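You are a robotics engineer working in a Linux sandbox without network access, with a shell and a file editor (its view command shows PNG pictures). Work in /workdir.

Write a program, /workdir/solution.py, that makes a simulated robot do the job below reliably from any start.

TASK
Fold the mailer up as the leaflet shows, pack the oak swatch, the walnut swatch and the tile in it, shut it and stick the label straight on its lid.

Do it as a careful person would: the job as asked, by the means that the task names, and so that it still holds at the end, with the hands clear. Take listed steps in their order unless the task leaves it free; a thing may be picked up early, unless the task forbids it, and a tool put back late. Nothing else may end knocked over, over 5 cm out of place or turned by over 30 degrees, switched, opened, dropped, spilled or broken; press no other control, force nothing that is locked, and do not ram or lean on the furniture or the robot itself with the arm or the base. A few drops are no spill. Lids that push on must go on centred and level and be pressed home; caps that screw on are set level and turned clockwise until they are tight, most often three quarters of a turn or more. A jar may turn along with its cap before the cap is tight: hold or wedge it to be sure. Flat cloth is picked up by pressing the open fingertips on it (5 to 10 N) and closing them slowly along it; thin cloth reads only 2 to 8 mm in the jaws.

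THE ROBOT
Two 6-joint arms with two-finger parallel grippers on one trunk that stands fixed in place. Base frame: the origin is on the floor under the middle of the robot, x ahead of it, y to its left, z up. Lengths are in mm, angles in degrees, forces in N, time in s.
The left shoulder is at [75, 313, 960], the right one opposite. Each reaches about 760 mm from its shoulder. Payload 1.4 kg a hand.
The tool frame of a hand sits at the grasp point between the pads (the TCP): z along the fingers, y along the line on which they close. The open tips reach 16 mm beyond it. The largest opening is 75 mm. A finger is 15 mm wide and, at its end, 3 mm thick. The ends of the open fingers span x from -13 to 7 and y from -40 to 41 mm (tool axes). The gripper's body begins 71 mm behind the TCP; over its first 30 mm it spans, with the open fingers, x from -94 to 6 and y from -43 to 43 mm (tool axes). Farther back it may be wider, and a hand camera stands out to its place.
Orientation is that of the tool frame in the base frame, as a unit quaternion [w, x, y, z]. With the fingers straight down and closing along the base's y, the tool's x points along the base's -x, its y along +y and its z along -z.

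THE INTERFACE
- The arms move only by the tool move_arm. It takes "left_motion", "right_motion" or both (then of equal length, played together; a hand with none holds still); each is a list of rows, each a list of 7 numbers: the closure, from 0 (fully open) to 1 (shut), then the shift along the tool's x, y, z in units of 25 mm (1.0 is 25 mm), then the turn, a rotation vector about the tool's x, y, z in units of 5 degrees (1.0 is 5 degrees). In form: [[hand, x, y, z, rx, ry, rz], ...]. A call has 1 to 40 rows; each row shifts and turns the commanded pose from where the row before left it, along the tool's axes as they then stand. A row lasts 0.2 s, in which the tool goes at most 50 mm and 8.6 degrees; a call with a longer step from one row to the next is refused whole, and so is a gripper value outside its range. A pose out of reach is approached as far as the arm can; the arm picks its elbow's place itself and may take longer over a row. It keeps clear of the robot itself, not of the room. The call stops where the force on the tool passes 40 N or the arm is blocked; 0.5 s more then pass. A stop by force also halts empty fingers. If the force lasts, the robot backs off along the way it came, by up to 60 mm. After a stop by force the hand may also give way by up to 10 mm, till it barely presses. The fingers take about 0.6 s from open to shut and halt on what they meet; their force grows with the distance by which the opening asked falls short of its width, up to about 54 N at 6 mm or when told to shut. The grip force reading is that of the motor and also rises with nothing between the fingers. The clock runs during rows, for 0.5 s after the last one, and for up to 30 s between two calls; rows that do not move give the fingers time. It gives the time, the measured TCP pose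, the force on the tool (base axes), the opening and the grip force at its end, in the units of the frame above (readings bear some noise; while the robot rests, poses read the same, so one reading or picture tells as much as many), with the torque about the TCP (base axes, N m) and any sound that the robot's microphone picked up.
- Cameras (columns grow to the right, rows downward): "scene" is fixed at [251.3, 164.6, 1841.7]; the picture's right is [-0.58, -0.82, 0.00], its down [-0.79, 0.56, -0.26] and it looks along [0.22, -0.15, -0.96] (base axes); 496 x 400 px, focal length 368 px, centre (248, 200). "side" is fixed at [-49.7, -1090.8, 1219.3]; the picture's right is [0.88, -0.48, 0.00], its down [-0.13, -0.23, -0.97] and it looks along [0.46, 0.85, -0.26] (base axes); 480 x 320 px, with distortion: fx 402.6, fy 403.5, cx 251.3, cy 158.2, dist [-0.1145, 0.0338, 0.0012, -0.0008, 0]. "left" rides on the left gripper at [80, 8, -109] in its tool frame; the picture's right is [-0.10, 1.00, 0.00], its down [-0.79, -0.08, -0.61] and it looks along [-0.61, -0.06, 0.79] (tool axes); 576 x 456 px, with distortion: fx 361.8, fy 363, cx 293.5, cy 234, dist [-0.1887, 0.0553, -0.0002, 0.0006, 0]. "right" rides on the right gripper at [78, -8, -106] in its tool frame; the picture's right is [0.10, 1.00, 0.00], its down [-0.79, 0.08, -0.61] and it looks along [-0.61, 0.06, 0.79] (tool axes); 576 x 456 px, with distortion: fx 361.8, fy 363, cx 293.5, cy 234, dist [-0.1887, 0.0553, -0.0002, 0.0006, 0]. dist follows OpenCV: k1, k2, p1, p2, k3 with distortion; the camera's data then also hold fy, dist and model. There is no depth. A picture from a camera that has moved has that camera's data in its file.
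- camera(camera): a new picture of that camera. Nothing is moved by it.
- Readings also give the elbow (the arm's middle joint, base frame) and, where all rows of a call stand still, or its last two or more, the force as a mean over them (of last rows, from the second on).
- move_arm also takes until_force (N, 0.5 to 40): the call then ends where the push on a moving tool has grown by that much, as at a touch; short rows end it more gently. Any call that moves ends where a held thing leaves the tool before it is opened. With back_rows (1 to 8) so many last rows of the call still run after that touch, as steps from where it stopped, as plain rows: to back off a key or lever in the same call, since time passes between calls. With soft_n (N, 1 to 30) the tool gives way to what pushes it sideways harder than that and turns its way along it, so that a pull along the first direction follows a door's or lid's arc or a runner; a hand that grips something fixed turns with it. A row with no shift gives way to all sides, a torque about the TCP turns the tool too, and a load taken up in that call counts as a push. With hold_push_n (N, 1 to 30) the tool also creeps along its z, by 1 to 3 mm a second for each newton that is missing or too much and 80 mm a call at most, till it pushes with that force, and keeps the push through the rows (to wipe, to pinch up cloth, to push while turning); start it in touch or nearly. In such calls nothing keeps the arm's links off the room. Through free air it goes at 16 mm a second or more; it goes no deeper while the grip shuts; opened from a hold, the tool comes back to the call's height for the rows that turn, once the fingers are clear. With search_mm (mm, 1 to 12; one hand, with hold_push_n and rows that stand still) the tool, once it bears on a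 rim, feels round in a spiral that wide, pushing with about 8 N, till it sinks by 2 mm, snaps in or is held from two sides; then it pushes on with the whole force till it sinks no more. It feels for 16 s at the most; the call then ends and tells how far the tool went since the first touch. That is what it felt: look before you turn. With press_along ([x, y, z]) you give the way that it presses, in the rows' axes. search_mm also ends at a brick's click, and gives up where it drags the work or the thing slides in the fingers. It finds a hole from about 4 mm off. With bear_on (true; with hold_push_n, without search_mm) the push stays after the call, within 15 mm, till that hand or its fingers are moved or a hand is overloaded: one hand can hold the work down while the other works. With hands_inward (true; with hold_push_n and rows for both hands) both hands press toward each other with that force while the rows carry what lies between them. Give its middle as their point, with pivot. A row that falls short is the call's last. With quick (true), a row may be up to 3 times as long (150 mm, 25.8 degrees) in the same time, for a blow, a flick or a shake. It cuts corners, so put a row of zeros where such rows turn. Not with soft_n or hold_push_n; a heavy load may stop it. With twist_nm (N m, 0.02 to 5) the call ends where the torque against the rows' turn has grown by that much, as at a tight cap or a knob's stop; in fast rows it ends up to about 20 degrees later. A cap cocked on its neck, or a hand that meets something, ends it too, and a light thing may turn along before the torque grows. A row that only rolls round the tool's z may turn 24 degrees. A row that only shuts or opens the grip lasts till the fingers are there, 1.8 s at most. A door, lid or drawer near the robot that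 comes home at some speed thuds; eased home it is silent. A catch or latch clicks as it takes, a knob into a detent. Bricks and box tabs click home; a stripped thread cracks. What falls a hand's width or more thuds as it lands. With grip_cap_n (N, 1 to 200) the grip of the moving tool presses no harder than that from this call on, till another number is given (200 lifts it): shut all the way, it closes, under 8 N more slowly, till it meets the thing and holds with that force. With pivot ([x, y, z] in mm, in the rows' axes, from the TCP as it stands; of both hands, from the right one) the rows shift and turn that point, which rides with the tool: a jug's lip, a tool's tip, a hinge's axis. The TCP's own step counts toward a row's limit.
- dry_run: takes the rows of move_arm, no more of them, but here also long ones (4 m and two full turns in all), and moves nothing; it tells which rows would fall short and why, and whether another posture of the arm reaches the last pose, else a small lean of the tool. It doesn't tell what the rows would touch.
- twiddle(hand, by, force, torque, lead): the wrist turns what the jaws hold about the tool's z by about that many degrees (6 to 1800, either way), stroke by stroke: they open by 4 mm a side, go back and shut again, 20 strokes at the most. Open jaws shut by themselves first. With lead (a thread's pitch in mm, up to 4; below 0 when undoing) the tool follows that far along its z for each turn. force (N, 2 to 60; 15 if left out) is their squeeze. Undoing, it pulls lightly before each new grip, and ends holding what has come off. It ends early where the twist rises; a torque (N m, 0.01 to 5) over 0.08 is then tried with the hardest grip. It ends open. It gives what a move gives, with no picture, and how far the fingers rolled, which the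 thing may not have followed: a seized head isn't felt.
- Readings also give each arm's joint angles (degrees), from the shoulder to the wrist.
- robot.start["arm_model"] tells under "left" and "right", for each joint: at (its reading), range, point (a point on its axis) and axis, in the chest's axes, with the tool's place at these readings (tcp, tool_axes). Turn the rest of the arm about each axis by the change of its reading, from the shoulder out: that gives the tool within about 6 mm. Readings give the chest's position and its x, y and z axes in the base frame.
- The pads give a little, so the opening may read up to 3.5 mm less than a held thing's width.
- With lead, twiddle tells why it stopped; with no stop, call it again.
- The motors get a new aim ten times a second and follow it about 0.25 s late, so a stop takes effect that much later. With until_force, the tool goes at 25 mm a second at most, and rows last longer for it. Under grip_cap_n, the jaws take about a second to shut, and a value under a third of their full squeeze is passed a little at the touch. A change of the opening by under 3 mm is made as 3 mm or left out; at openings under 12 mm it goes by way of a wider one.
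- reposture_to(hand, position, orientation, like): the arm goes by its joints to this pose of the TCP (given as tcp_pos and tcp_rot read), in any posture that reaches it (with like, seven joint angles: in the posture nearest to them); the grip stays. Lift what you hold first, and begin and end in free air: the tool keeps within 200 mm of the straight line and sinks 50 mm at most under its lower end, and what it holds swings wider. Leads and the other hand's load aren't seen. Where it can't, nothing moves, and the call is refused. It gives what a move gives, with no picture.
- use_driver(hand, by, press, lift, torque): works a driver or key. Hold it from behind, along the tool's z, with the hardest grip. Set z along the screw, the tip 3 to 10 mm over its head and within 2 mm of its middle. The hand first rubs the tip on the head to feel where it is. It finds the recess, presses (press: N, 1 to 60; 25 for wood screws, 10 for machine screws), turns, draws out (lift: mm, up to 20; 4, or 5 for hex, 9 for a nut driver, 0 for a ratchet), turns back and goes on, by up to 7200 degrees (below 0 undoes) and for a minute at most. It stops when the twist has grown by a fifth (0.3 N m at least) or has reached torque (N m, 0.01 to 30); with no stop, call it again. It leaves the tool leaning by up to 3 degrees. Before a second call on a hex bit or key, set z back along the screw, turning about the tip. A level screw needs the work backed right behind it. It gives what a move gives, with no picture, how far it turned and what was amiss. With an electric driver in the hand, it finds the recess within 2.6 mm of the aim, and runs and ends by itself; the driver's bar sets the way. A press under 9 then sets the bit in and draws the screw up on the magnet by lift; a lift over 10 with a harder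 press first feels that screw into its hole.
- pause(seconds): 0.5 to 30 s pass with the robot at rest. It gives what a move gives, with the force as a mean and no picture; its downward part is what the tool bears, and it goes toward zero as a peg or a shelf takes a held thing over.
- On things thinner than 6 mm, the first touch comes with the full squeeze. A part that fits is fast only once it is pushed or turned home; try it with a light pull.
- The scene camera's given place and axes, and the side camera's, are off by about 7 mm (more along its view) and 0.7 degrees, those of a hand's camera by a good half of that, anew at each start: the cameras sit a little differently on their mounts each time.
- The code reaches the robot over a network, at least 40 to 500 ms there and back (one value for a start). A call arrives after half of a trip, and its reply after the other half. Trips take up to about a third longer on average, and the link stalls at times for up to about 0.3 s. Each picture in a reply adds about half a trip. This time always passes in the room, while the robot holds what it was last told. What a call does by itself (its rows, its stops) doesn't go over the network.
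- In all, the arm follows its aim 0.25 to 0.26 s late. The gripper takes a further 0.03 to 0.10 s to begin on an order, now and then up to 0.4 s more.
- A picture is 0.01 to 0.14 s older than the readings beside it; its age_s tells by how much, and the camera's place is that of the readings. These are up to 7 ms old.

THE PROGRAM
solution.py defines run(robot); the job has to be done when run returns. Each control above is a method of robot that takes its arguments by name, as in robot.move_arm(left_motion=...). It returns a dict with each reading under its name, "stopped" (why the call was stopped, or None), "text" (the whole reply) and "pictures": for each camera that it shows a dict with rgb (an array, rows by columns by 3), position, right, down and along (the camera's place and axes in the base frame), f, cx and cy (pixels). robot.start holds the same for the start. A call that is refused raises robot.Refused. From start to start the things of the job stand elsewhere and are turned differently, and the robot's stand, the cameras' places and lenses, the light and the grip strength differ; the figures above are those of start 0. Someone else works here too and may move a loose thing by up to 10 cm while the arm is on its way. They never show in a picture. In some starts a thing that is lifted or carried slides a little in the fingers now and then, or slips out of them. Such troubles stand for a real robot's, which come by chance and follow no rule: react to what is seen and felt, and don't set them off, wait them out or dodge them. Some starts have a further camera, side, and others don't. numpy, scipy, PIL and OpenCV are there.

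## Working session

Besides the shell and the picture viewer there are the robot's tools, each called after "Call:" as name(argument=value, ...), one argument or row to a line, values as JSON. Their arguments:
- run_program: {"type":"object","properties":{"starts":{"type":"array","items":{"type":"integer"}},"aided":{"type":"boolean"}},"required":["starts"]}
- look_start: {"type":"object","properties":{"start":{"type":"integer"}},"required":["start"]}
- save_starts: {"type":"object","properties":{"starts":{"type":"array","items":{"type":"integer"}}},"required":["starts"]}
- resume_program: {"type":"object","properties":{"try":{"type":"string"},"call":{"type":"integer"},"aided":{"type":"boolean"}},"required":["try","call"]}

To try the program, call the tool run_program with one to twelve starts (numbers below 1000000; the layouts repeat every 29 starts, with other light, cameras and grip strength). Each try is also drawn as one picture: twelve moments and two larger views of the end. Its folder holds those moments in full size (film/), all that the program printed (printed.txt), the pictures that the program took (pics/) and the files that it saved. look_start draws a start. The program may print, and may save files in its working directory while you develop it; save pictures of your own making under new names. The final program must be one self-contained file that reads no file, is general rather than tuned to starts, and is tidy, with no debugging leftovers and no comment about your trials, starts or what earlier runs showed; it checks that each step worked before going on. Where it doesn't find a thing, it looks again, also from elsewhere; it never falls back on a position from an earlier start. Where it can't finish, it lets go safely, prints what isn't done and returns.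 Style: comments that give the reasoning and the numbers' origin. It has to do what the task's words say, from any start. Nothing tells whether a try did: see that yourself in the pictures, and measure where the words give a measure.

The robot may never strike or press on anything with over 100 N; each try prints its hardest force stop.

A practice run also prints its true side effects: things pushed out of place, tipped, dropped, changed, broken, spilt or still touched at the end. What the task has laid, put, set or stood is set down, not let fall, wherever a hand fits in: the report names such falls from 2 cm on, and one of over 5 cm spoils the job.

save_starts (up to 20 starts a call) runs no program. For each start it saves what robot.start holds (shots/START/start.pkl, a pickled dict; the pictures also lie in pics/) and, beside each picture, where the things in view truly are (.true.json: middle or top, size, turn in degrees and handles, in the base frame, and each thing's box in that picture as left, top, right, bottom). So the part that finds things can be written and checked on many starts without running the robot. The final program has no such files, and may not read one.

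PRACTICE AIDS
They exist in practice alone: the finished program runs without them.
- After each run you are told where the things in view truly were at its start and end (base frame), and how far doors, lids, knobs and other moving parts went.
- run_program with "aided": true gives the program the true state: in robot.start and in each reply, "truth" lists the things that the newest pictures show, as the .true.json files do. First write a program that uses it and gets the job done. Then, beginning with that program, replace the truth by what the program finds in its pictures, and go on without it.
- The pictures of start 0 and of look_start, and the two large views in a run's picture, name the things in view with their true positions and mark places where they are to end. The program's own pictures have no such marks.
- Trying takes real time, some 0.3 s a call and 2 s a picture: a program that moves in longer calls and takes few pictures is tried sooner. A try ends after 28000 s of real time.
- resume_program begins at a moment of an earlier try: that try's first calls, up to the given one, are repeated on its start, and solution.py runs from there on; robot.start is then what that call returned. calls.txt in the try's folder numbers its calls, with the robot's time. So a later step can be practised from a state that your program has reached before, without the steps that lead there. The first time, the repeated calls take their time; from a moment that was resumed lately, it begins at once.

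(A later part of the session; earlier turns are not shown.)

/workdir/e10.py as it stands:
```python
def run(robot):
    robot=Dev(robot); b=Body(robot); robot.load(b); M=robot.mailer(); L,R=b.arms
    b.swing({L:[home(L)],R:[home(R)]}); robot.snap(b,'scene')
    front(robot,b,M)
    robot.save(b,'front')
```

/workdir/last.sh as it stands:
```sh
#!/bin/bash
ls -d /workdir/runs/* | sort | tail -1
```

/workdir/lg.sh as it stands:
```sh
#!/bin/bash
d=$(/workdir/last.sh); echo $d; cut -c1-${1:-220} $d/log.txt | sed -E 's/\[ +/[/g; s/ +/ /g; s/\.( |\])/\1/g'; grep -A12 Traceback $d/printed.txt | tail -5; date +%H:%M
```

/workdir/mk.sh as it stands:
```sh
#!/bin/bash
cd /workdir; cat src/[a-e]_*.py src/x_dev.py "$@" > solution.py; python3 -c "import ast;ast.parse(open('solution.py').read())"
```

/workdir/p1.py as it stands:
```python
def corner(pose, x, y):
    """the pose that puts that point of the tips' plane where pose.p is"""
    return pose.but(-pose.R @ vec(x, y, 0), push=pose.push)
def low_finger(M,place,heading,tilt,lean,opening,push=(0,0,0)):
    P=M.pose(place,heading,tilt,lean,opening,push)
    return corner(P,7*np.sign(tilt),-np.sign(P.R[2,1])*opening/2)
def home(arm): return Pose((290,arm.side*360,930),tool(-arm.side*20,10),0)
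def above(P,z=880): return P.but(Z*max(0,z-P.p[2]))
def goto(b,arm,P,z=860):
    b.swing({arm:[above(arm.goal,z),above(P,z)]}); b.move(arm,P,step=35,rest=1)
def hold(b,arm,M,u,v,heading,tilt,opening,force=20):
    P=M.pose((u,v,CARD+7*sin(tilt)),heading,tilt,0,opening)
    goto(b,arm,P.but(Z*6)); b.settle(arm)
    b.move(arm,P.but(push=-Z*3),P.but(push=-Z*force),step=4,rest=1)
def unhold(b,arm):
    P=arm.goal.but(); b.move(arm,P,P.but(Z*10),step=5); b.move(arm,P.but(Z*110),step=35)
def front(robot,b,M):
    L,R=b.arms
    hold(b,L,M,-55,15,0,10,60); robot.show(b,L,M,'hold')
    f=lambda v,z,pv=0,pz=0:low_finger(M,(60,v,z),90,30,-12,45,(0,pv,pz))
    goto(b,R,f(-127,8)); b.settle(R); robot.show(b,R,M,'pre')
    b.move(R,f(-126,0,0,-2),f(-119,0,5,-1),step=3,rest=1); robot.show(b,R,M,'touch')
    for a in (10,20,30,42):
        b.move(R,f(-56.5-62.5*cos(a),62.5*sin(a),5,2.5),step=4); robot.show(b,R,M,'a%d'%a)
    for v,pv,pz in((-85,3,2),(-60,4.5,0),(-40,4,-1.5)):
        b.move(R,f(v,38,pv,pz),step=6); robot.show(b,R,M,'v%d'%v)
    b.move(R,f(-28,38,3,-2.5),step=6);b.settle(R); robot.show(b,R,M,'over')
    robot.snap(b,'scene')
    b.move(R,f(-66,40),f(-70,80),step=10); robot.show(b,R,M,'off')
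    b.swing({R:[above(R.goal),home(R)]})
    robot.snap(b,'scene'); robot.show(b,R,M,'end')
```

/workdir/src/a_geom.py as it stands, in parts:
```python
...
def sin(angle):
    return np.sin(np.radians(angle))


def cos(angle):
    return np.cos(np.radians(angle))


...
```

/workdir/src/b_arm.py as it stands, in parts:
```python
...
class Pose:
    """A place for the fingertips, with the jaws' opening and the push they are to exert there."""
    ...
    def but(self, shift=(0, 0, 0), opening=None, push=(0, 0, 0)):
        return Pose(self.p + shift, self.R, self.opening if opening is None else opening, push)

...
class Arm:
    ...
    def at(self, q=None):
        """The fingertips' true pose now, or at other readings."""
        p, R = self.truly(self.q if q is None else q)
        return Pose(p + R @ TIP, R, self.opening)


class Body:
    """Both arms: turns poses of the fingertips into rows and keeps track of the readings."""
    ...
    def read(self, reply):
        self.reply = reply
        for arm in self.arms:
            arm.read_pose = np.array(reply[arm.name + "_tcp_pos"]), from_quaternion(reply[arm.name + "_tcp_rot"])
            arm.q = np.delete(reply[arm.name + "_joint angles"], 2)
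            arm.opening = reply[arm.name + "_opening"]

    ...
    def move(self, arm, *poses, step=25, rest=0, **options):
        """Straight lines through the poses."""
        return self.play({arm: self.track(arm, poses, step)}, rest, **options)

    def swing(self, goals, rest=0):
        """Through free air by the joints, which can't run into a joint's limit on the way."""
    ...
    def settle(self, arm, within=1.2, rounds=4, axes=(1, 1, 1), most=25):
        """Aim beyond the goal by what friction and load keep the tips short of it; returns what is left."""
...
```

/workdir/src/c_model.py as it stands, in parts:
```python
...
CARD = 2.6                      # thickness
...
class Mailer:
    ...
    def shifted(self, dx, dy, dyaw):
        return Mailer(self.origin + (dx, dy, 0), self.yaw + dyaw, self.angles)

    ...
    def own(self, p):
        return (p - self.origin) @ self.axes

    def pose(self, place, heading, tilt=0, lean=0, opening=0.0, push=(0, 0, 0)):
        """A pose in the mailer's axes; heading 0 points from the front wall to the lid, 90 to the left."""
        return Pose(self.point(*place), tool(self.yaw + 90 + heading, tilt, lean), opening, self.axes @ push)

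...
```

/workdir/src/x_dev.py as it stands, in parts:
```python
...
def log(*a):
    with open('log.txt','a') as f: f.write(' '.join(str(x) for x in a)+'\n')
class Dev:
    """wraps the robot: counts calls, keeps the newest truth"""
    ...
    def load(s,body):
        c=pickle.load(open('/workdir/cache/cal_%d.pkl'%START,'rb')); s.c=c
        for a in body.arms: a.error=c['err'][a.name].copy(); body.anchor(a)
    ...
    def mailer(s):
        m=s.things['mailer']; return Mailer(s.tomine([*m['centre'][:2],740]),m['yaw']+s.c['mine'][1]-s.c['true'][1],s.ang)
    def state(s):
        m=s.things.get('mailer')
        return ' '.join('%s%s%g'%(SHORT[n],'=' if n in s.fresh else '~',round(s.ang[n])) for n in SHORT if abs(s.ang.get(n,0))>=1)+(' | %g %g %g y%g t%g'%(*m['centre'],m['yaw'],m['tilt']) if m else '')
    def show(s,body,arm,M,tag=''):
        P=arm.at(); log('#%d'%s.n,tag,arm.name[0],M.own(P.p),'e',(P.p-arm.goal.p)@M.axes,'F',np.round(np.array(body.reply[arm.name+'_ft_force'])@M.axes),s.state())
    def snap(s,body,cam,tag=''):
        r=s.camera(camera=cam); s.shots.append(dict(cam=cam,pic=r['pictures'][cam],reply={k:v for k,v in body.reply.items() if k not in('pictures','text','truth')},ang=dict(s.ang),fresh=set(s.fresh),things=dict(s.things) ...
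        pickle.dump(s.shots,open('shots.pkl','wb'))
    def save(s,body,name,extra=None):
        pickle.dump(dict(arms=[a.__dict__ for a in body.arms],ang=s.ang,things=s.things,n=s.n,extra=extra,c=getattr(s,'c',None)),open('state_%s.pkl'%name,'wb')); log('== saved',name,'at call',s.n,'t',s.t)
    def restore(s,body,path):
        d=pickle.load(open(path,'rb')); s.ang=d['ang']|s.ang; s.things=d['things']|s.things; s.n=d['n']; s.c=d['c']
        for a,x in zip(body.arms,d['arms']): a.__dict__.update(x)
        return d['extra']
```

Call:
run_program(
  starts=[0],
  aided=true,
)

```text
start 0: the program crashed; ended at 36 s after 25 calls; force stops 0; side effects: fs box is still touched; picture: runs/015_start0/film.png
truly, at the start (base frame, mm): mailer middle [438.0, -3.0, 741.0], turned -88.0 degrees; oak swatch middle [640.0, 194.0, 748.0], turned 129.0 degrees; mailer inside top [442.0, -2.0, 743.0], turned -88.0 degrees; walnut swatch middle [683.0, 360.0, 748.0], turned 10.0 degrees; tile middle [446.0, 298.0, 748.0], turned 61.0 degrees; label middle [642.0, -330.0, 815.0], turned -105.0 degrees; mailer front wall middle [350.0, -5.0, 741.0], turned to -0.0 degrees (shut 90.0, open 0.0); mailer right front ear middle [355.0, -120.0, 741.0], turned to -0.0 degrees (shut 90.0, open 0.0); mailer left front ear middle [348.0, 110.0, 741.0], turned to -0.0 degrees (shut 90.0, open 0.0); mailer right outer wall middle [442.0, -127.0, 741.0], turned to -0.0 degrees (shut 90.0, open 0.0); mailer right wall top middle [443.0, -162.0, 741.0], turned to 0.0 degrees (shut 90.0, open 0.0); mailer right inner wall middle [444.0, -197.0, 741.0], turned to 0.0 degrees (shut 90.0, open 0.0); mailer left outer wall middle [434.0, 122.0, 741.0], turned to -0.0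 degrees (shut 90.0, open 0.0); mailer back wall middle [526.0, 0.0, 741.0], turned to -0.0 degrees (shut 90.0, open 0.0); mailer right back ear middle [528.0, -115.0, 741.0], turned to 0.0 degrees (shut 90.0, open 0.0); mailer left wall top middle [433.0, 157.0, 741.0], turned to 0.0 degrees (shut 90.0, open 0.0)
truly, at the end (base frame, mm): mailer middle [438.0, -3.0, 741.0], turned -88.0 degrees; oak swatch middle [640.0, 194.0, 748.0], turned 129.0 degrees; mailer inside top [442.0, -2.0, 743.0], turned -88.0 degrees; walnut swatch middle [683.0, 360.0, 748.0], turned 10.0 degrees; tile middle [446.0, 298.0, 748.0], turned 61.0 degrees; label middle [642.0, -330.0, 815.0], turned -105.0 degrees; mailer left outer wall middle [434.0, 122.0, 741.0], turned to 0.0 degrees (shut 90.0, open 0.0); mailer back wall middle [526.0, 0.0, 741.0], turned to 0.0 degrees (shut 90.0, open 0.0); mailer left back ear middle [521.0, 115.0, 741.0], turned to 0.0 degrees (shut 90.0, open 0.0); mailer left wall top middle [433.0, 157.0, 742.0], turned to -0.0 degrees (shut 90.0, open 0.0); mailer front wall middle [350.0, -5.0, 742.0], turned to 0.0 degrees (shut 90.0, open 0.0); mailer left front ear middle [348.0, 110.0, 742.0], turned to 0.0 degrees (shut 90.0, open 0.0); mailer left inner wall middle [432.0, 192.0, 742.0], turned to -0.0 degrees (shut 90.0, open 0.0); mailer left lid wing middle [609.0, 108.0, 741.0], turned to 0.0 degrees (shut 90.0, open 0.0); mailer lid middle [612.0, 3.0, 742.0], turned to -0.0 degrees (shut 90.0, open 0.0); mailer right outer wall middle [442.0, -127.0, 741.0], turned to -0.0 degrees (shut 90.0, open 0.0)
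truly, parts that move: mailer front wall turns from 90 (shut) to 0 (open) degrees: -0 at the start, -0 to -0 on the way, 0 at the end; mailer right front ear turns from 90 (shut) to 0 (open) degrees: -0 at the start, -0 to -0 on the way, -0 at the end; mailer left front ear turns from 90 (shut) to 0 (open) degrees: -0 at the start, -0 to -0 on the way, 0 at the end; mailer right outer wall turns from 90 (shut) to 0 (open) degrees: -0 at the start, -0 to -0 on the way, -0 at the end; mailer right wall top turns from 90 (shut) to 0 (open) degrees: 0 at the start, 0 to 0 on the way, -0 at the end; mailer right inner wall turns from 90 (shut) to 0 (open) degrees: 0 at the start, 0 to 0 on the way, 0 at the end; mailer left outer wall turns from 90 (shut) to 0 (open) degrees: -0 at the start, -0 to -0 on the way, 0 at the end; mailer back wall turns from 90 (shut) to 0 (open) degrees: -0 at the start, -0 to -0 on the way, 0 at the end
Traceback (most recent call last):
  File "solution.py", line 797, in run
    robot.save(b,'front')
    ~~~~~~~~~~^^^^^^^^^^^
  File "solution.py", line 757, in save
    pickle.dump(dict(arms=[a.__dict__ for a in body.arms],ang=s.ang,things=s.things,n=s.n,extra=extra,c=getattr(s,'c',None)),open('state_%s.pkl'%name,'wb')); log('== saved',name,'at call',s.n,'t',s.t)
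    ~~~~~~~~~~~^^^^^^^^^^^^^^^^^^^^^^^^^^^^^^^^^^^^^^^^^^^^^^^^^^^^^^^^^^^^^^^^^^^^^^^^^^^^^^^^^^^^^^^^^^^^^^^^^^^^^^^^^^^^^^^^^^^^^^^^^^^^^^^^^^^^^^^^^^^^^
_pickle.PicklingError: Can't pickle <class '<run_path>.Pose'>: import of module '<run_path>' failed
```

```bash
cd /workdir && ./lg.sh
```

```text
/workdir/runs/015_start0
#6 hold l [-57.7 11.1 1 ] e [-2.7 -3.9 -2.8] F [-0 -2 20] | 438 -3 741 y-88 t0
#10 pre r [53.6 -105.5 16.2] e [-0.4 0.2 0.1] F [1 -2 -0] | 438 -3 741 y-88 t0
#11 touch r [48.1 -67.3 24.1] e [-5.8 30.5 16 ] F [0 0 -0] | 438 -3 741 y-88 t0
#12 a10 r [40.9 -56.8 43.1] e [-13 40 24.1] F [-0 -0 -1] | 438 -3 741 y-88 t0
#13 a20 r [41.5 -53.8 53.6] e [-12.4 40.1 24.1] F [-1 -0 -2] | 438 -3 741 y-88 t0
#14 a30 r [43.6 -49.2 63.9] e [-10.4 40.1 24.6] F [0 -2 0] | 438 -3 741 y-88 t0
#15 a42 r [43.7 -41.8 74.3] e [-10.3 39.9 24.4] F [-0 -0 -2] | 438 -3 741 y-88 t0
#16 v-85 r [47.2 -36.8 66.6] e [-6.8 26.9 20.5] F [1 -3 1] | 438 -3 741 y-88 t0
#17 v-60 r [50 -7.7 65.2] e [-4 31 19.1] F [2 -5 1] | 438 -3 741 y-88 t0
#18 v-40 r [54.1 4.4 57.2] e [0.2 23.2 11.1] F [0 -2 0] | 438 -3 741 y-88 t0
#21 over r [54 -6.9 45.9] e [0.1 -0.1 -0.3] F [-0 1 0] | 438 -3 741 y-88 t0
#23 off r [51.7 -64.9 83.5] e [-2.3 -16.2 -4.6] F [-0 -1 -2] | 438 -3 741 y-88 t0
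#25 end r [347.4 -160 184 ] e [0.4 3.6 -1.9] F [0 -0 -0] | 438 -3 741 y-88 t0
    ~~~~~~~~~~^^^^^^^^^^^
  File "solution.py", line 757, in save
    pickle.dump(dict(arms=[a.__dict__ for a in body.arms],ang=s.ang,things=s.things,n=s.n,extra=extra,c=getattr(s,'c',None)),open('state_%s.pkl'%name,'wb')); log('== saved',name,'at call',s.n,'t',s.t)
    ~~~~~~~~~~~^^^^^^^^^^^^^^^^^^^^^^^^^^^^^^^^^^^^^^^^^^^^^^^^^^^^^^^^^^^^^^^^^^^^^^^^^^^^^^^^^^^^^^^^^^^^^^^^^^^^^^^^^^^^^^^^^^^^^^^^^^^^^^^^^^^^^^^^^^^^^
_pickle.PicklingError: Can't pickle <class '<run_path>.Pose'>: import of module '<run_path>' failed
23:34
```

```bash
cd /workdir && python3 - <<'E'
s=open('src/x_dev.py').read()
s=s.replace("arms=[a.__dict__ for a in body.arms]","arms=[a.__dict__|dict(goal=a.goal.__dict__) for a in body.arms]").replace("a.__dict__.update(x)","a.__dict__.update(x); a.goal=Pose(**x['goal'])")
open('src/x_dev.py','w').write(s)
s=open('p1.py').read()
s=s.replace("b.move(R,f(-126,0,0,-2),f(-119,0,5,-1),step=3,rest=1); robot.show(b,R,M,'touch')","""b.move(R,f(-126,0),f(-126,0,0,-1.5),step=3); robot.show(b,R,M,'down')
    b.move(R,f(-110,0,0,-1.5),step=3); robot.show(b,R,M,'touch')
    b.move(R,f(-119,0,5,-1),step=3); robot.show(b,R,M,'push')""")
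open('p1.py','w').write(s)
E
./mk.sh p1.py e10.py
```

```text
(no output)
```

Call:
run_program(
  starts=[0],
  aided=true,
)

```text
start 0: the program ran to its end; ended at 40 s after 28 calls; force stops 0; side effects: fs box is still touched; picture: runs/016_start0/film.png
truly, at the start (base frame, mm): mailer middle [438.0, -3.0, 741.0], turned -88.0 degrees; oak swatch middle [640.0, 194.0, 748.0], turned 129.0 degrees; mailer inside top [442.0, -2.0, 743.0], turned -88.0 degrees; walnut swatch middle [683.0, 360.0, 748.0], turned 10.0 degrees; tile middle [446.0, 298.0, 748.0], turned 61.0 degrees; label middle [642.0, -330.0, 815.0], turned -105.0 degrees; mailer front wall middle [350.0, -5.0, 741.0], turned to -0.0 degrees (shut 90.0, open 0.0); mailer right front ear middle [355.0, -120.0, 741.0], turned to -0.0 degrees (shut 90.0, open 0.0); mailer left front ear middle [348.0, 110.0, 741.0], turned to -0.0 degrees (shut 90.0, open 0.0); mailer right outer wall middle [442.0, -127.0, 741.0], turned to -0.0 degrees (shut 90.0, open 0.0); mailer right wall top middle [443.0, -162.0, 741.0], turned to 0.0 degrees (shut 90.0, open 0.0); mailer right inner wall middle [444.0, -197.0, 741.0], turned to 0.0 degrees (shut 90.0, open 0.0); mailer left outer wall middle [434.0, 122.0, 741.0], turned to -0.0 degrees (shut 90.0, open 0.0); mailer back wall middle [526.0, 0.0, 741.0], turned to -0.0 degrees (shut 90.0, open 0.0); mailer right back ear middle [528.0, -115.0, 741.0], turned to 0.0 degrees (shut 90.0, open 0.0); mailer left wall top middle [433.0, 157.0, 741.0], turned to 0.0 degrees (shut 90.0, open 0.0)
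truly, at the end (base frame, mm): mailer middle [438.0, -3.0, 741.0], turned -88.0 degrees; oak swatch middle [640.0, 194.0, 748.0], turned 129.0 degrees; mailer inside top [442.0, -2.0, 743.0], turned -88.0 degrees; walnut swatch middle [683.0, 360.0, 748.0], turned 10.0 degrees; tile middle [446.0, 298.0, 748.0], turned 61.0 degrees; label middle [642.0, -330.0, 815.0], turned -105.0 degrees; mailer left outer wall middle [434.0, 122.0, 741.0], turned to 0.0 degrees (shut 90.0, open 0.0); mailer left back ear middle [521.0, 115.0, 742.0], turned to 0.0 degrees (shut 90.0, open 0.0); mailer back wall middle [526.0, 0.0, 741.0], turned to 0.0 degrees (shut 90.0, open 0.0); mailer left wall top middle [433.0, 157.0, 742.0], turned to -0.0 degrees (shut 90.0, open 0.0); mailer left front ear middle [348.0, 109.0, 742.0], turned to 0.0 degrees (shut 90.0, open 0.0); mailer front wall middle [350.0, -6.0, 742.0], turned to 0.0 degrees (shut 90.0, open 0.0); mailer left inner wall middle [432.0, 191.0, 742.0], turned to -0.0 degrees (shut 90.0, open 0.0); mailer left lid wing middle [609.0, 108.0, 741.0], turned to 0.0 degrees (shut 90.0, open 0.0); mailer lid middle [612.0, 3.0, 742.0], turned to -0.0 degrees (shut 90.0, open 0.0); mailer right outer wall middle [442.0, -128.0, 741.0], turned to -0.0 degrees (shut 90.0, open 0.0)
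truly, parts that move: mailer front wall turns from 90 (shut) to 0 (open) degrees: -0 at the start, -0 to 10.7 on the way, 0 at the end; mailer right front ear turns from 90 (shut) to 0 (open) degrees: -0 at the start, -0 to -0 on the way, 0 at the end; mailer left front ear turns from 90 (shut) to 0 (open) degrees: -0 at the start, -0 to -0 on the way, 0 at the end; mailer right outer wall turns from 90 (shut) to 0 (open) degrees: -0 at the start, -0 to -0 on the way, -0 at the end; mailer right wall top turns from 90 (shut) to 0 (open) degrees: 0 at the start, 0 to 0 on the way, -0 at the end; mailer right inner wall turns from 90 (shut) to 0 (open) degrees: 0 at the start, 0 to 0 on the way, 0 at the end; mailer left outer wall turns from 90 (shut) to 0 (open) degrees: -0 at the start, -0 to -0 on the way, 0 at the end; mailer back wall turns from 90 (shut) to 0 (open) degrees: -0 at the start, -0 to -0 on the way, 0 at the end
```

```bash
cd /workdir && ./lg.sh
```

```text
/workdir/runs/016_start0
#6 hold l [-58.1 12.2 1.4] e [-3.1 -2.8 -2.4] F [-0 -1 20] | 438 -3 741 y-88 t0
#9 pre r [54.3 -105.9 15.9] e [0.3 -0.2 -0.2] F [1 -0 1] | 438 -3 741 y-88 t0
#10 down r [57.1 -108.8 5.7] e [3.2 -4.1 -2.4] F [-1 -1 1] | 438 -3 741 y-88 t0
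#11 touch r [57.3 -95.3 3.5] e [3.4 -6.6 -4.6] F [1 -4 2] | 438 -3 741 y-88 t0
#12 push r [57.6 -94.1 4.8] e [3.7 3.6 -3.3] F [-2 -0 -2] | 438 -3 741 y-88 t0
#13 a10 r [57 -92.7 17.1] e [3 4.1 -1.8] F [-2 -1 -7] F=11 | 438 -3 741 y-88 t0
#14 a20 r [42.5 -58.8 52.2] e [-11.4 35.1 22.7] F [-3 3 -1] | 438 -3 741 y-88 t0
#15 a30 r [43.1 -51.4 62.3] e [-10.8 37.9 22.9] F [-1 1 -1] | 438 -3 741 y-88 t0
#16 a42 r [42.8 -44.4 73.6] e [-11.1 37.2 23.7] F [-1 -0 -0] | 438 -3 741 y-88 t0
#17 v-85 r [46.5 -38.4 64.8] e [-7.5 25.3 18.7] F [1 -2 1] | 438 -3 741 y-88 t0
#18 v-60 r [49.1 -9.4 63.6] e [-4.8 29.3 17.5] F [0 -2 0] | 438 -3 741 y-88 t0
#19 v-40 r [54.8 2.4 54.2] e [0.9 21.2 8.1] F [3 -5 0] | 438 -3 741 y-88 t0
#24 over r [53 -8.4 44.9] e [-1 -1.7 -1.2] F [1 0 0] | 438 -3 741 y-88 t0
#26 off r [52.9 -63.9 83.6] e [-1 -15.2 -4.5] F [-1 0 -1] | 438 -3 741 y-88 t0
#28 end r [345.7 -159.8 187 ] e [-1.3 3.8 1.1] F [0 4 1] | 438 -3 741 y-88 t0
== saved front at call 28 t 39.8
23:35
```

```bash
cd /workdir && python3 - <<'E'
s=open('p1.py').read()
s=s.replace("f(-119,0,5,-1)","f(-119,0,10,-1)").replace("62.5*sin(a),5,2.5)","62.5*sin(a),10-a/10,1)")
s+='''
def wing(robot,b,M,s=1):
    L,R=b.arms; W,H=(R,L) if s>0 else (L,R)
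    hold(b,H,M,0,150,-s*20,30,60); robot.show(b,H,M,'hold')
    f=lambda u,z,pu=0,pz=0:low_finger(M,(s*u,187,z),0,30,s*10,45,(-s*pu,0,pz))
    goto(b,W,f(145,8)); b.settle(W); robot.show(b,W,M,'pre')
    b.move(W,f(144,0),f(144,0,0,-2),step=3); robot.show(b,W,M,'down')
    b.move(W,f(128,0,0,-2),step=3); robot.show(b,W,M,'touch')
    b.move(W,f(136.5,0,9,-1),step=3); robot.show(b,W,M,'push')
    for a in (10,20,30,45,60):
        b.move(W,f(82+54.5*cos(a),54.5*sin(a),9-a/10,1),step=4); robot.show(b,W,M,'a%d'%a)
    b.move(W,f(150,45),f(160,80),step=8); robot.show(b,W,M,'off')
    b.swing({W:[above(W.goal),home(W)]})
    robot.snap(b,'scene'); robot.show(b,W,M,'end')
'''
s=s.replace("hold(b,H,M,0,150,-s*20,30,60)","hold(b,H,M,-s*30,150,-s*20,35,60)")
open('p1.py','w').write(s)
E
cat > e10.py <<'E'
def run(robot):
    robot=Dev(robot); b=Body(robot); robot.load(b); M=robot.mailer(); L,R=b.arms
    b.swing({L:[home(L)],R:[home(R)]}); robot.snap(b,'scene')
    front(robot,b,M); unhold(b,L)
    robot.save(b,'front')
    robot.snap(b,'left')
    wing(robot,b,robot.mailer())
E
./mk.sh p1.py e10.py
```

```text
(no output)
```

Call:
run_program(
  starts=[0],
  aided=true,
)

```text
start 0: the program crashed; ended at 54 s after 40 calls; force stops 0; side effects: fs box lid is still touched; picture: runs/017_start0/film.png
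truly, at the start (base frame, mm): mailer middle [438.0, -3.0, 741.0], turned -88.0 degrees; oak swatch middle [640.0, 194.0, 748.0], turned 129.0 degrees; mailer inside top [442.0, -2.0, 743.0], turned -88.0 degrees; walnut swatch middle [683.0, 360.0, 748.0], turned 10.0 degrees; tile middle [446.0, 298.0, 748.0], turned 61.0 degrees; label middle [642.0, -330.0, 815.0], turned -105.0 degrees; mailer front wall middle [350.0, -5.0, 741.0], turned to -0.0 degrees (shut 90.0, open 0.0); mailer right front ear middle [355.0, -120.0, 741.0], turned to -0.0 degrees (shut 90.0, open 0.0); mailer left front ear middle [348.0, 110.0, 741.0], turned to -0.0 degrees (shut 90.0, open 0.0); mailer right outer wall middle [442.0, -127.0, 741.0], turned to -0.0 degrees (shut 90.0, open 0.0); mailer right wall top middle [443.0, -162.0, 741.0], turned to 0.0 degrees (shut 90.0, open 0.0); mailer right inner wall middle [444.0, -197.0, 741.0], turned to 0.0 degrees (shut 90.0, open 0.0); mailer left outer wall middle [434.0, 122.0, 741.0], turned to -0.0 degrees (shut 90.0, open 0.0); mailer back wall middle [526.0, 0.0, 741.0], turned to -0.0 degrees (shut 90.0, open 0.0); mailer right back ear middle [528.0, -115.0, 741.0], turned to 0.0 degrees (shut 90.0, open 0.0); mailer left wall top middle [433.0, 157.0, 741.0], turned to 0.0 degrees (shut 90.0, open 0.0)
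truly, at the end (base frame, mm): mailer middle [444.0, -2.0, 742.0], turned -85.0 degrees; oak swatch middle [640.0, 194.0, 748.0], turned 129.0 degrees; mailer inside top [448.0, -2.0, 743.0], turned -85.0 degrees; walnut swatch middle [683.0, 360.0, 748.0], turned 10.0 degrees; tile middle [446.0, 298.0, 748.0], turned 61.0 degrees; label middle [642.0, -330.0, 815.0], turned -105.0 degrees; mailer lid middle [618.0, 12.0, 741.0], turned to 0.1 degrees (shut 90.0, open 0.0); mailer back wall middle [532.0, 5.0, 741.0], turned to -0.1 degrees (shut 90.0, open 0.0); mailer left lid wing middle [610.0, 117.0, 742.0], turned to 0.2 degrees (shut 90.0, open 0.0); mailer left back ear middle [522.0, 119.0, 742.0], turned to 0.1 degrees (shut 90.0, open 0.0); mailer tuck flap middle [701.0, 19.0, 742.0], turned to 0.0 degrees (shut 90.0, open 0.0); mailer right lid wing middle [627.0, -93.0, 742.0], turned to 0.1 degrees (shut 90.0, open 0.0); mailer right back ear middle [540.0, -110.0, 742.0], turned to 0.0 degrees (shut 90.0, open 0.0); mailer left outer wall middle [434.0, 122.0, 742.0], turned to 0.1 degrees (shut 90.0, open 0.0); mailer left wall top middle [431.0, 157.0, 742.0], turned to -0.0 degrees (shut 90.0, open 0.0); mailer left inner wall middle [429.0, 191.0, 742.0], turned to -0.0 degrees (shut 90.0, open 0.0)
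truly, parts that move: mailer front wall turns from 90 (shut) to 0 (open) degrees: -0 at the start, -0 to 11.4 on the way, 0 at the end; mailer right front ear turns from 90 (shut) to 0 (open) degrees: -0 at the start, -0 to -0 on the way, 0 at the end; mailer left front ear turns from 90 (shut) to 0 (open) degrees: -0 at the start, -0 to -0 on the way, 0 at the end; mailer right outer wall turns from 90 (shut) to 0 (open) degrees: -0 at the start, -0 to 0.1 on the way, 0 at the end; mailer right wall top turns from 90 (shut) to 0 (open) degrees: 0 at the start, 0 to 0 on the way, -0 at the end; mailer right inner wall turns from 90 (shut) to 0 (open) degrees: 0 at the start, 0 to 0 on the way, 0 at the end; mailer left outer wall turns from 90 (shut) to 0 (open) degrees: -0 at the start, -0 to 0.1 on the way, 0.1 at the end; mailer back wall turns from 90 (shut) to 0 (open) degrees: -0 at the start, -0.1 to -0 on the way, -0.1 at the end
Traceback (most recent call last):
  File "solution.py", line 815, in run
    wing(robot,b,robot.mailer())
    ~~~~^^^^^^^^^^^^^^^^^^^^^^^^
  File "solution.py", line 800, in wing
    goto(b,W,f(145,8)); b.settle(W); robot.show(b,W,M,'pre')
    ~~~~^^^^^^^^^^^^^^
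  File "solution.py", line 771, in goto
    b.swing({arm:[above(arm.goal,z),above(P,z)]}); b.move(arm,P,step=35,rest=1)
    ~~~~~~~^^^^^^^^^^^^^^^^^^^^^^^^^^^^^^^^^^^^^^
  File "solution.py", line 287, in swing
    raise Trouble("the %s hand can't reach %s" % (arm.name, np.round(pose.p)))
<run_path>.Trouble: the right hand can't reach [ 653. -116.  860.]
```

```bash
cd /workdir && ./lg.sh
```

```text
/workdir/runs/017_start0
#7 hold l [-58.4 11.7 1.4] e [-3.4 -3.3 -2.4] F [-3 -2 20] | 438 -3 741 y-88 t0
#12 pre r [54.7 -105.3 15.4] e [0.7 0.4 -0.7] F [-1 -1 -1] | 438 -3 741 y-88 t0
#13 down r [56.1 -107.3 5.8] e [2.2 -2.6 -2.3] F [-0 2 1] | 438 -3 741 y-88 t0
#14 touch r [57.8 -95.4 4.5] e [3.9 -6.7 -3.6] F [0 -2 1] | 438 -3 741 y-88 t0
#15 push r [62.6 -84.6 7.9] e [8.7 13.1 -0.2] F [2 -9 -0] F=1 | 443 -2 741 y-86 t0
#16 a10 r [63.4 -82.8 19.2] e [9.5 14 0.2] F [0 -4 -4] F=11 | 444 -2 741 y-85 t0
#17 a20 r [42.6 -38.2 65.5] e [-11.3 55.8 36 ] F [-1 3 0] | 445 -2 741 y-85 t0
#18 a30 r [46.2 -39.1 67.3] e [-7.8 50.3 28 ] F [-3 3 -3] | 445 -2 741 y-85 t0
#19 a42 r [47.8 -39.7 72.3] e [-6.2 42 22.4] F [1 -3 -2] | 445 -2 741 y-85 t0
#20 v-85 r [47.9 -35.3 66.1] e [-6 28.4 20 ] F [1 -5 0] | 445 -2 741 y-85 t0
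#21 v-60 r [51.7 -7 64.4] e [-2.3 31.7 18.3] F [0 -2 -0] | 445 -2 741 y-85 t0
#22 v-40 r [55.7 5.6 57.1] e [1.7 24.3 11 ] F [0 -1 0] | 445 -2 741 y-85 t0
#26 over r [53.3 -6.3 46.2] e [-0.6 0.4 0.1] F [-1 0 1] | 445 -2 741 y-85 t0
#28 off r [51.5 -63.3 83.2] e [-2.4 -14.6 -4.9] F [0 -0 -1] | 445 -2 741 y-85 t0
#30 end r [347.2 -162.1 185.3] e [0.2 1.5 -0.6] F [-0 -1 -1] | 445 -2 741 y-85 t0
== saved front at call 32 t 44.7
#40 hold l [-34.6 140.4 1.5] e [-4.6 -9.6 -5.1] F [-2 -3 21] | 444 -2 742 y-85 t0
  File "solution.py", line 800, in wing
    goto(b,W,f(145,8)); b.settle(W); robot.show(b,W,M,'pre')
    ~~~~^^^^^^^^^^^^^^
  File "solution.py", line 771, in goto
    b.swing({arm:[above(arm.goal,z),above(P,z)]}); b.move(arm,P,step=35,rest=1)
23:36
```

```bash
cd /workdir && cat > e11.py <<'E'
def run(robot):
    robot=Dev(robot); b=Body(robot); robot.load(b); M=robot.mailer(); L,R=b.arms
    b.swing({L:[home(L)],R:[home(R)]}); robot.snap(b,'scene')
    hold(b,L,M,-55,0,0,15,70,8); robot.show(b,L,M,'hold')
    N=M.shifted(65,0,-2)
    b.move(L,N.pose((-55,0,CARD+7*sin(15)),0,15,0,70,(0,3,-8)),step=10); robot.show(b,L,N,'drag')
    unhold(b,L); robot.snap(b,'scene'); M=robot.mailer()
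    hold(b,L,M,-50,15,0,20,60); robot.show(b,L,M,'hold'); robot.snap(b,'scene'); M=robot.mailer()
    robot.save(b,'on')
    for tilt,lean,push in ((0,12,4),(0,5,4),(0,0,4),(0,-6,4),(12,12,4),(30,12,4),(0,5,2),(0,5,7),(0,20,4)):
        op=45 if lean>10 else 75
        def f(v,z,pv=0,pz=0):
            P=M.pose((70,v,z),90,tilt,-lean,op,(0,pv,pz)); P=corner(P,7*np.sign(tilt),-op/2*np.sign(P.R[:,1]@M.axes[:,1])); return P
        if lean<5: continue
        if R.goal.p[2]>850: goto(b,R,f(-127,8))
        else: b.move(R,f(-135,25),f(-127,8))
        b.settle(R)
        b.move(R,f(-126,0),f(-126,0,0,-2),f(-112,0,0,-2),f(-119,0,push,-1),step=3)
        def z(): 
            d=M.own(R.at().p)-M.own(f(0,0).p); return 'F%.1f v%.1f z%.1f slip%.1f'%(robot.ang['front'],d[1],d[2],d[2]-62.5*sin(robot.ang['front']))
        out=[z()]
        b.move(R,f(-118,12,push,1),step=4); out.append(z())
        for i in range(2): b.move(R,R.goal,rest=2); out.append(z())
        log(tilt,lean,push,' | '.join(out),robot.state())
        b.move(R,f(-118,3,push,0),f(-130,3),step=5)
E
./mk.sh p1.py e11.py
```

```text
(no output)
```

Call:
run_program(
  starts=[0],
  aided=true,
)

```text
start 0: the program ran to its end; ended at 87 s after 65 calls; force stops 0; side effects: fs box is still touched; picture: runs/018_start0/film.png
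truly, at the start (base frame, mm): mailer middle [438.0, -3.0, 741.0], turned -88.0 degrees; oak swatch middle [640.0, 194.0, 748.0], turned 129.0 degrees; mailer inside top [442.0, -2.0, 743.0], turned -88.0 degrees; walnut swatch middle [683.0, 360.0, 748.0], turned 10.0 degrees; tile middle [446.0, 298.0, 748.0], turned 61.0 degrees; label middle [642.0, -330.0, 815.0], turned -105.0 degrees; mailer front wall middle [350.0, -5.0, 741.0], turned to -0.0 degrees (shut 90.0, open 0.0); mailer right front ear middle [355.0, -120.0, 741.0], turned to -0.0 degrees (shut 90.0, open 0.0); mailer left front ear middle [348.0, 110.0, 741.0], turned to -0.0 degrees (shut 90.0, open 0.0); mailer right outer wall middle [442.0, -127.0, 741.0], turned to -0.0 degrees (shut 90.0, open 0.0); mailer right wall top middle [443.0, -162.0, 741.0], turned to 0.0 degrees (shut 90.0, open 0.0); mailer right inner wall middle [444.0, -197.0, 741.0], turned to 0.0 degrees (shut 90.0, open 0.0); mailer left outer wall middle [434.0, 122.0, 741.0], turned to -0.0 degrees (shut 90.0, open 0.0); mailer back wall middle [526.0, 0.0, 741.0], turned to -0.0 degrees (shut 90.0, open 0.0); mailer right back ear middle [528.0, -115.0, 741.0], turned to 0.0 degrees (shut 90.0, open 0.0); mailer left wall top middle [433.0, 157.0, 741.0], turned to 0.0 degrees (shut 90.0, open 0.0)
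truly, at the end (base frame, mm): mailer middle [481.0, -3.0, 741.0], turned -90.0 degrees; oak swatch middle [640.0, 194.0, 748.0], turned 129.0 degrees; mailer inside top [485.0, -3.0, 743.0], turned -90.0 degrees; walnut swatch middle [683.0, 360.0, 748.0], turned 10.0 degrees; tile middle [446.0, 298.0, 748.0], turned 61.0 degrees; label middle [642.0, -330.0, 815.0], turned -105.0 degrees; mailer right front ear middle [395.0, -118.0, 742.0], turned to -0.0 degrees (shut 90.0, open 0.0); mailer left outer wall middle [481.0, 122.0, 742.0], turned to 0.0 degrees (shut 90.0, open 0.0); mailer front wall middle [394.0, -3.0, 742.0], turned to 0.9 degrees (shut 90.0, open 0.0); mailer back wall middle [570.0, -3.0, 741.0], turned to 0.0 degrees (shut 90.0, open 0.0); mailer left back ear middle [568.0, 112.0, 742.0], turned to 0.0 degrees (shut 90.0, open 0.0); mailer left wall top middle [481.0, 157.0, 742.0], turned to -0.0 degrees (shut 90.0, open 0.0); mailer left front ear middle [394.0, 112.0, 742.0], turned to 0.0 degrees (shut 90.0, open 0.0); mailer right outer wall middle [482.0, -128.0, 741.0], turned to -0.0 degrees (shut 90.0, open 0.0); mailer left inner wall middle [481.0, 191.0, 742.0], turned to -0.0 degrees (shut 90.0, open 0.0); mailer right wall top middle [482.0, -163.0, 742.0], turned to 0.0 degrees (shut 90.0, open 0.0)
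truly, parts that move: mailer front wall turns from 90 (shut) to 0 (open) degrees: -0 at the start, -0 to 1 on the way, 0.9 at the end; mailer right front ear turns from 90 (shut) to 0 (open) degrees: -0 at the start, -0 to -0 on the way, -0 at the end; mailer left front ear turns from 90 (shut) to 0 (open) degrees: -0 at the start, -0 to -0 on the way, 0 at the end; mailer right outer wall turns from 90 (shut) to 0 (open) degrees: -0 at the start, -0 to -0 on the way, -0 at the end; mailer right wall top turns from 90 (shut) to 0 (open) degrees: 0 at the start, 0 to 0 on the way, 0 at the end; mailer right inner wall turns from 90 (shut) to 0 (open) degrees: 0 at the start, 0 to 0 on the way, 0 at the end; mailer left outer wall turns from 90 (shut) to 0 (open) degrees: -0 at the start, -0 to -0 on the way, 0 at the end; mailer back wall turns from 90 (shut) to 0 (open) degrees: -0 at the start, -0 to -0 on the way, 0 at the end
```

```bash
cd /workdir && ./lg.sh
```

```text
/workdir/runs/018_start0
#6 hold l [-57.2 -2.9 3 ] e [-2.2 -2.9 -1.4] F [1 -0 9] | 438 -3 741 y-88 t0
#7 drag l [-56.8 -13.8 2.7] e [-1.8 -13.8 -1.7] F [-0 -5 8] | 480 -3 741 y-90 t0
#14 hold l [-54 9.9 1.7] e [-4 -5.1 -3.3] F [-1 -5 21] | 481 -3 741 y-90 t0
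== saved on at call 15 t 19.9
!! #20 right hand out of reach, approached as far as the arm can row 10 (row 10: the arm would meet the other arm; short by 8.0 mm and 2.0 degrees)
!! #21 right hand out of reach, approached as far as the arm can row 1 (row 1: the arm would meet the other arm; short by 11.0 mm and 2.0 degrees)
0 12 4 F0.1 v-125.0 z-1.6 slip-1.7 | F0.1 v-124.5 z-1.3 slip-1.4 | F0.1 v-124.5 z-1.3 slip-1.4 | F0.1 v-124.8 z-1.3 slip-1.4 | 481 -3 741 y-90 t0
!! #24 right hand out of reach, approached as far as the arm can row 1 (row 1: the arm would meet the other arm; short by 17.0 mm and 4.0 degrees)
!! #25 right hand out of reach, approached as far as the arm can row 1 (row 1: the arm would meet the other arm; short by 13.0 mm and 2.0 degrees)
!! #26 right hand out of reach, approached as far as the arm can row 1 (row 1: the arm would meet the other arm; short by 3.0 mm and 2.0 degrees)
!! #27 right hand out of reach, approached as far as the arm can row 1 (row 1: the arm would meet the other arm; short by 11.0 mm and 1.0 degrees)
0 5 4 F0.1 v-127.0 z3.9 slip3.8 | F0.1 v-126.8 z4.0 slip3.9 | F0.1 v-127.0 z3.9 slip3.8 | F0.1 v-126.7 z3.9 slip3.8 | 481 -3 741 y-90 t0
!! #30 right hand out of reach, approached as far as the arm can row 1 (row 1: the arm would meet the other arm; short by 18.0 mm and 2.0 degrees)
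12 12 4 F0.0 v-115.7 z0.1 slip0.1 | F0.7 v-93.5 z27.3 slip26.5 | F0.7 v-93.1 z28.1 slip27.4 | F0.7 v-93.1 z28.1 slip27.4 | 481 -3 741 y-90 t0
30 12 4 F0.7 v-124.0 z-1.9 slip-2.7 | F1.0 v-88.9 z26.1 slip25.0 | F1.0 v-88.8 z26.1 slip25.0 | F1.0 v-88.8 z26.1 slip25.0 F=1 | 481 -3 741 y-90 t0
!! #47 right hand out of reach, approached as far as the arm can row 5 (row 5: the arm would meet the other arm; short by 4.0 mm and 5.0 degrees)
!! #48 right hand out of reach, approached as far as the arm can row 6 (row 6: the arm would meet the other arm; short by 3.0 mm and 1.0 degrees)
!! #49 right hand out of reach, approached as far as the arm can row 1 (row 1: the arm would meet the other arm; short by 5.0 mm and 1.0 degrees)
0 5 2 F1.0 v-136.4 z21.0 slip19.9 | F1.0 v-136.4 z21.0 slip19.9 | F1.0 v-136.5 z21.0 slip19.9 | F1.0 v-136.5 z21.0 slip19.9 F=1 | 481 -3 741 y-90 t0
!! #52 right hand out of reach, approached as far as the arm can row 1 (row 1: the arm would meet the other arm; short by 6.0 mm and 1.0 degrees)
!! #53 right hand out of reach, approached as far as the arm can row 1 (row 1: the arm would meet the other arm; short by 4.0 mm and 6.0 degrees)
!! #54 right hand out of reach, approached as far as the arm can row 3 (row 3: the arm would meet the other arm; short by 3.0 mm and 1.0 degrees)
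!! #55 right hand out of reach, approached as far as the arm can row 1 (row 1: the arm would meet the other arm; short by 11.0 mm and 2.0 degrees)
0 5 7 F1.0 v-136.5 z21.0 slip19.9 | F1.0 v-136.5 z21.0 slip19.9 | F1.0 v-136.5 z21.0 slip19.9 | F1.0 v-136.5 z21.0 slip19.9 F=1 | 481 -3 741 y-90 t0
!! #58 right hand out of reach, approached as far as the arm can row 1 (row 1: the arm would meet the other arm; short by 11.0 mm and 2.0 degrees)
0 20 4 F0.0 v-115.3 z0.9 slip0.9 | F0.9 v-101.2 z21.6 slip20.6 | F0.9 v-99.3 z21.9 slip21.0 | F0.9 v-99.3 z21.9 slip21.0 | 481 -3 741 y-90 t0
23:39
```

```bash
cd /workdir && cat > e12.py <<'E'
def run(robot):
    robot=Dev(robot); b=Body(robot); robot.restore(b,'/workdir/runs/018_start0/state_on.pkl'); M=robot.mailer(); L,R=b.arms
    unhold(b,L); hold(b,L,M,-55,20,-90,33,40); robot.snap(b,'scene'); M=robot.mailer(); robot.show(b,L,M,'hold')
    for op,lean,tilt in ((0,0,0),(0,8,0),(0,14,0),(75,5,0),(45,12,0),(45,12,15)):
      for push,step in ((3,20),(6,20),(6,3)):
        def f(v,z,pv=0,pz=0):
            P=M.pose((75,v,z),90,tilt,-lean,op,(0,pv,pz)); sg=np.sign(P.R[:,1]@M.axes[:,1])
            return corner(P,7*np.sign(tilt),-op/2*sg if op else 3*sg).but(Z*(3 if op else 6)*sin(lean),push=P.push)
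        if R.goal.p[2]>850: goto(b,R,f(-127,8))
        else: b.move(R,f(-135,25),f(-127,8))
        b.settle(R)
        b.move(R,f(-126,0),f(-126,0,0,-3),f(-110,0,0,-3),f(-119,0,push,-3),step=4)
        def z(): 
            d=M.own(R.at().p)-M.own(f(0,0).p); return 'F%.1f v%.1f z%.1f'%(robot.ang['front'],d[1],d[2])
        out=[z()]
        b.move(R,f(-118,11,push,1),step=step); out.append(z())
        b.move(R,R.goal,rest=4); out.append(z())
        log(op,lean,tilt,push,step,' | '.join(out),robot.state())
        b.move(R,f(-118,3,push,0),f(-130,3),step=8)
E
./mk.sh p1.py e12.py
```

```text
(no output)
```

Call:
resume_program(
  try="018_start0",
  call=15,
  aided=true,
)

```text
start 0: the program ran to its end; ended at 227 s after 152 calls; force stops 0; side effects: fs box is still touched; picture: runs/019_start0/film.png
truly, at the start (base frame, mm): mailer middle [438.0, -3.0, 741.0], turned -88.0 degrees; oak swatch middle [640.0, 194.0, 748.0], turned 129.0 degrees; mailer inside top [442.0, -2.0, 743.0], turned -88.0 degrees; walnut swatch middle [683.0, 360.0, 748.0], turned 10.0 degrees; tile middle [446.0, 298.0, 748.0], turned 61.0 degrees; label middle [642.0, -330.0, 815.0], turned -105.0 degrees; mailer front wall middle [350.0, -5.0, 741.0], turned to -0.0 degrees (shut 90.0, open 0.0); mailer right front ear middle [355.0, -120.0, 741.0], turned to -0.0 degrees (shut 90.0, open 0.0); mailer left front ear middle [348.0, 110.0, 741.0], turned to -0.0 degrees (shut 90.0, open 0.0); mailer right outer wall middle [442.0, -127.0, 741.0], turned to -0.0 degrees (shut 90.0, open 0.0); mailer right wall top middle [443.0, -162.0, 741.0], turned to 0.0 degrees (shut 90.0, open 0.0); mailer right inner wall middle [444.0, -197.0, 741.0],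 turned to 0.0 degrees (shut 90.0, open 0.0); mailer left outer wall middle [434.0, 122.0, 741.0], turned to -0.0 degrees (shut 90.0, open 0.0); mailer back wall middle [526.0, 0.0, 741.0], turned to -0.0 degrees (shut 90.0, open 0.0); mailer right back ear middle [528.0, -115.0, 741.0], turned to 0.0 degrees (shut 90.0, open 0.0); mailer left wall top middle [433.0, 157.0, 741.0], turned to 0.0 degrees (shut 90.0, open 0.0)
truly, at the end (base frame, mm): mailer middle [487.0, -5.0, 741.0], turned -88.0 degrees; oak swatch middle [640.0, 194.0, 748.0], turned 129.0 degrees; mailer inside top [491.0, -5.0, 743.0], turned -88.0 degrees; walnut swatch middle [683.0, 360.0, 748.0], turned 10.0 degrees; tile middle [446.0, 298.0, 748.0], turned 61.0 degrees; label middle [642.0, -330.0, 815.0], turned -105.0 degrees; mailer left outer wall middle [481.0, 120.0, 742.0], turned to 0.0 degrees (shut 90.0, open 0.0); mailer right front ear middle [405.0, -123.0, 742.0], turned to -0.0 degrees (shut 90.0, open 0.0); mailer front wall middle [399.0, -8.0, 742.0], turned to 0.0 degrees (shut 90.0, open 0.0); mailer left back ear middle [568.0, 114.0, 742.0], turned to 0.1 degrees (shut 90.0, open 0.0); mailer left wall top middle [480.0, 155.0, 742.0], turned to -0.0 degrees (shut 90.0, open 0.0); mailer back wall middle [575.0, -1.0, 742.0], turned to 0.0 degrees (shut 90.0, open 0.0); mailer left front ear middle [395.0, 106.0, 742.0], turned to 0.0 degrees (shut 90.0, open 0.0); mailer left inner wall middle [479.0, 189.0, 742.0], turned to -0.0 degrees (shut 90.0, open 0.0); mailer right outer wall middle [492.0, -130.0, 742.0], turned to 0.0 degrees (shut 90.0, open 0.0); mailer right wall top middle [493.0, -165.0, 742.0], turned to -0.0 degrees (shut 90.0, open 0.0)
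truly, parts that move: mailer front wall turns from 90 (shut) to 0 (open) degrees: -0 at the start, -0 to 8.4 on the way, 0 at the end; mailer right front ear turns from 90 (shut) to 0 (open) degrees: -0 at the start, -0 to -0 on the way, -0 at the end; mailer left front ear turns from 90 (shut) to 0 (open) degrees: -0 at the start, -0 to -0 on the way, 0 at the end; mailer right outer wall turns from 90 (shut) to 0 (open) degrees: -0 at the start, -0 to 0.2 on the way, 0 at the end; mailer right wall top turns from 90 (shut) to 0 (open) degrees: 0 at the start, 0 to 0 on the way, -0 at the end; mailer right inner wall turns from 90 (shut) to 0 (open) degrees: 0 at the start, 0 to 0 on the way, 0 at the end; mailer left outer wall turns from 90 (shut) to 0 (open) degrees: -0 at the start, -0 to -0 on the way, 0 at the end; mailer back wall turns from 90 (shut) to 0 (open) degrees: -0 at the start, -0 to -0 on the way, 0 at the end
```

```bash
cd /workdir && ./lg.sh
```

```text
/workdir/runs/019_start0
#25 hold l [-61.4 16.5 2.1] e [-6.4 -3.5 -4.3] F [-1 -2 19] | 481 -3 741 y-90 t0
0 0 0 3 20 F0.1 v-124.5 z-0.7 | F0.4 v-109.3 z10.7 | F0.4 v-106.0 z11.2 | 481 -3 741 y-90 t0
0 0 0 6 20 F-0.0 v-126.5 z-5.1 | F-0.0 v-125.3 z-1.3 | F-0.0 v-125.3 z-1.3 | 481 -3 741 y-90 t0
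0 0 0 6 3 F-0.0 v-114.5 z-0.3 | F0.3 v-100.4 z10.0 | F0.3 v-94.9 z10.5 | 483 -4 741 y-89 t0
0 8 0 3 20 F0.3 v-126.6 z-4.4 | F0.3 v-105.8 z11.4 | F0.3 v-104.8 z11.8 | 483 -4 741 y-89 t0
0 8 0 6 20 F0.1 v-109.6 z0.3 | F0.1 v-88.9 z20.8 | F0.1 v-83.5 z22.9 | 484 -4 741 y-88 t0
0 8 0 6 3 F0.1 v-125.9 z-5.2 | F0.1 v-125.3 z-0.6 | F0.1 v-125.4 z-1.1 | 485 -4 741 y-88 t0
0 14 0 3 20 F0.1 v-127.0 z-7.5 | F0.1 v-116.8 z6.5 | F0.1 v-108.6 z13.2 | 485 -4 741 y-88 t0
0 14 0 6 20 F0.1 v-125.4 z-2.5 | F0.1 v-101.4 z17.2 | F0.1 v-95.4 z19.3 | 485 -4 741 y-88 t0
0 14 0 6 3 F0.1 v-125.3 z-1.5 | F0.1 v-82.8 z25.2 | F0.1 v-82.4 z24.7 | 485 -4 741 y-88 t0
75 5 0 3 20 F0.1 v-121.7 z-0.7 | F0.1 v-104.9 z18.1 | F0.1 v-104.9 z18.1 | 485 -4 741 y-88 t0
75 5 0 6 20 F0.1 v-110.4 z0.5 | F5.6 v-108.7 z8.1 | F5.6 v-108.9 z7.4 F=6 | 485 -4 741 y-88 t0
75 5 0 6 3 F0.7 v-108.9 z0.7 | F8.4 v-107.6 z10.0 | F8.4 v-107.4 z10.1 F=8 | 486 -5 742 y-88 t0
45 12 0 3 20 F0.0 v-124.9 z-2.0 | F0.0 v-107.3 z11.2 | F0.0 v-102.3 z13.0 | 486 -5 741 y-88 t0
45 12 0 6 20 F0.0 v-124.7 z-1.5 | F0.0 v-90.2 z21.2 | F0.0 v-87.9 z21.6 | 486 -5 741 y-88 t0
45 12 0 6 3 F0.0 v-126.2 z-2.5 | F0.0 v-86.3 z23.8 | F0.0 v-84.8 z24.5 | 487 -5 741 y-88 t0
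45 12 15 3 20 F0.0 v-125.5 z-2.6 | F0.0 v-106.5 z14.8 | F0.0 v-104.3 z15.3 | 487 -5 741 y-88 t0
45 12 15 6 20 F0.0 v-126.3 z-5.8 | F0.0 v-93.2 z23.7 | F0.0 v-84.1 z28.2 | 487 -5 741 y-88 t0
45 12 15 6 3 F0.0 v-124.2 z-1.7 | F0.0 v-77.5 z29.9 | F0.0 v-77.5 z29.9 | 487 -5 741 y-88 t0
23:43
```

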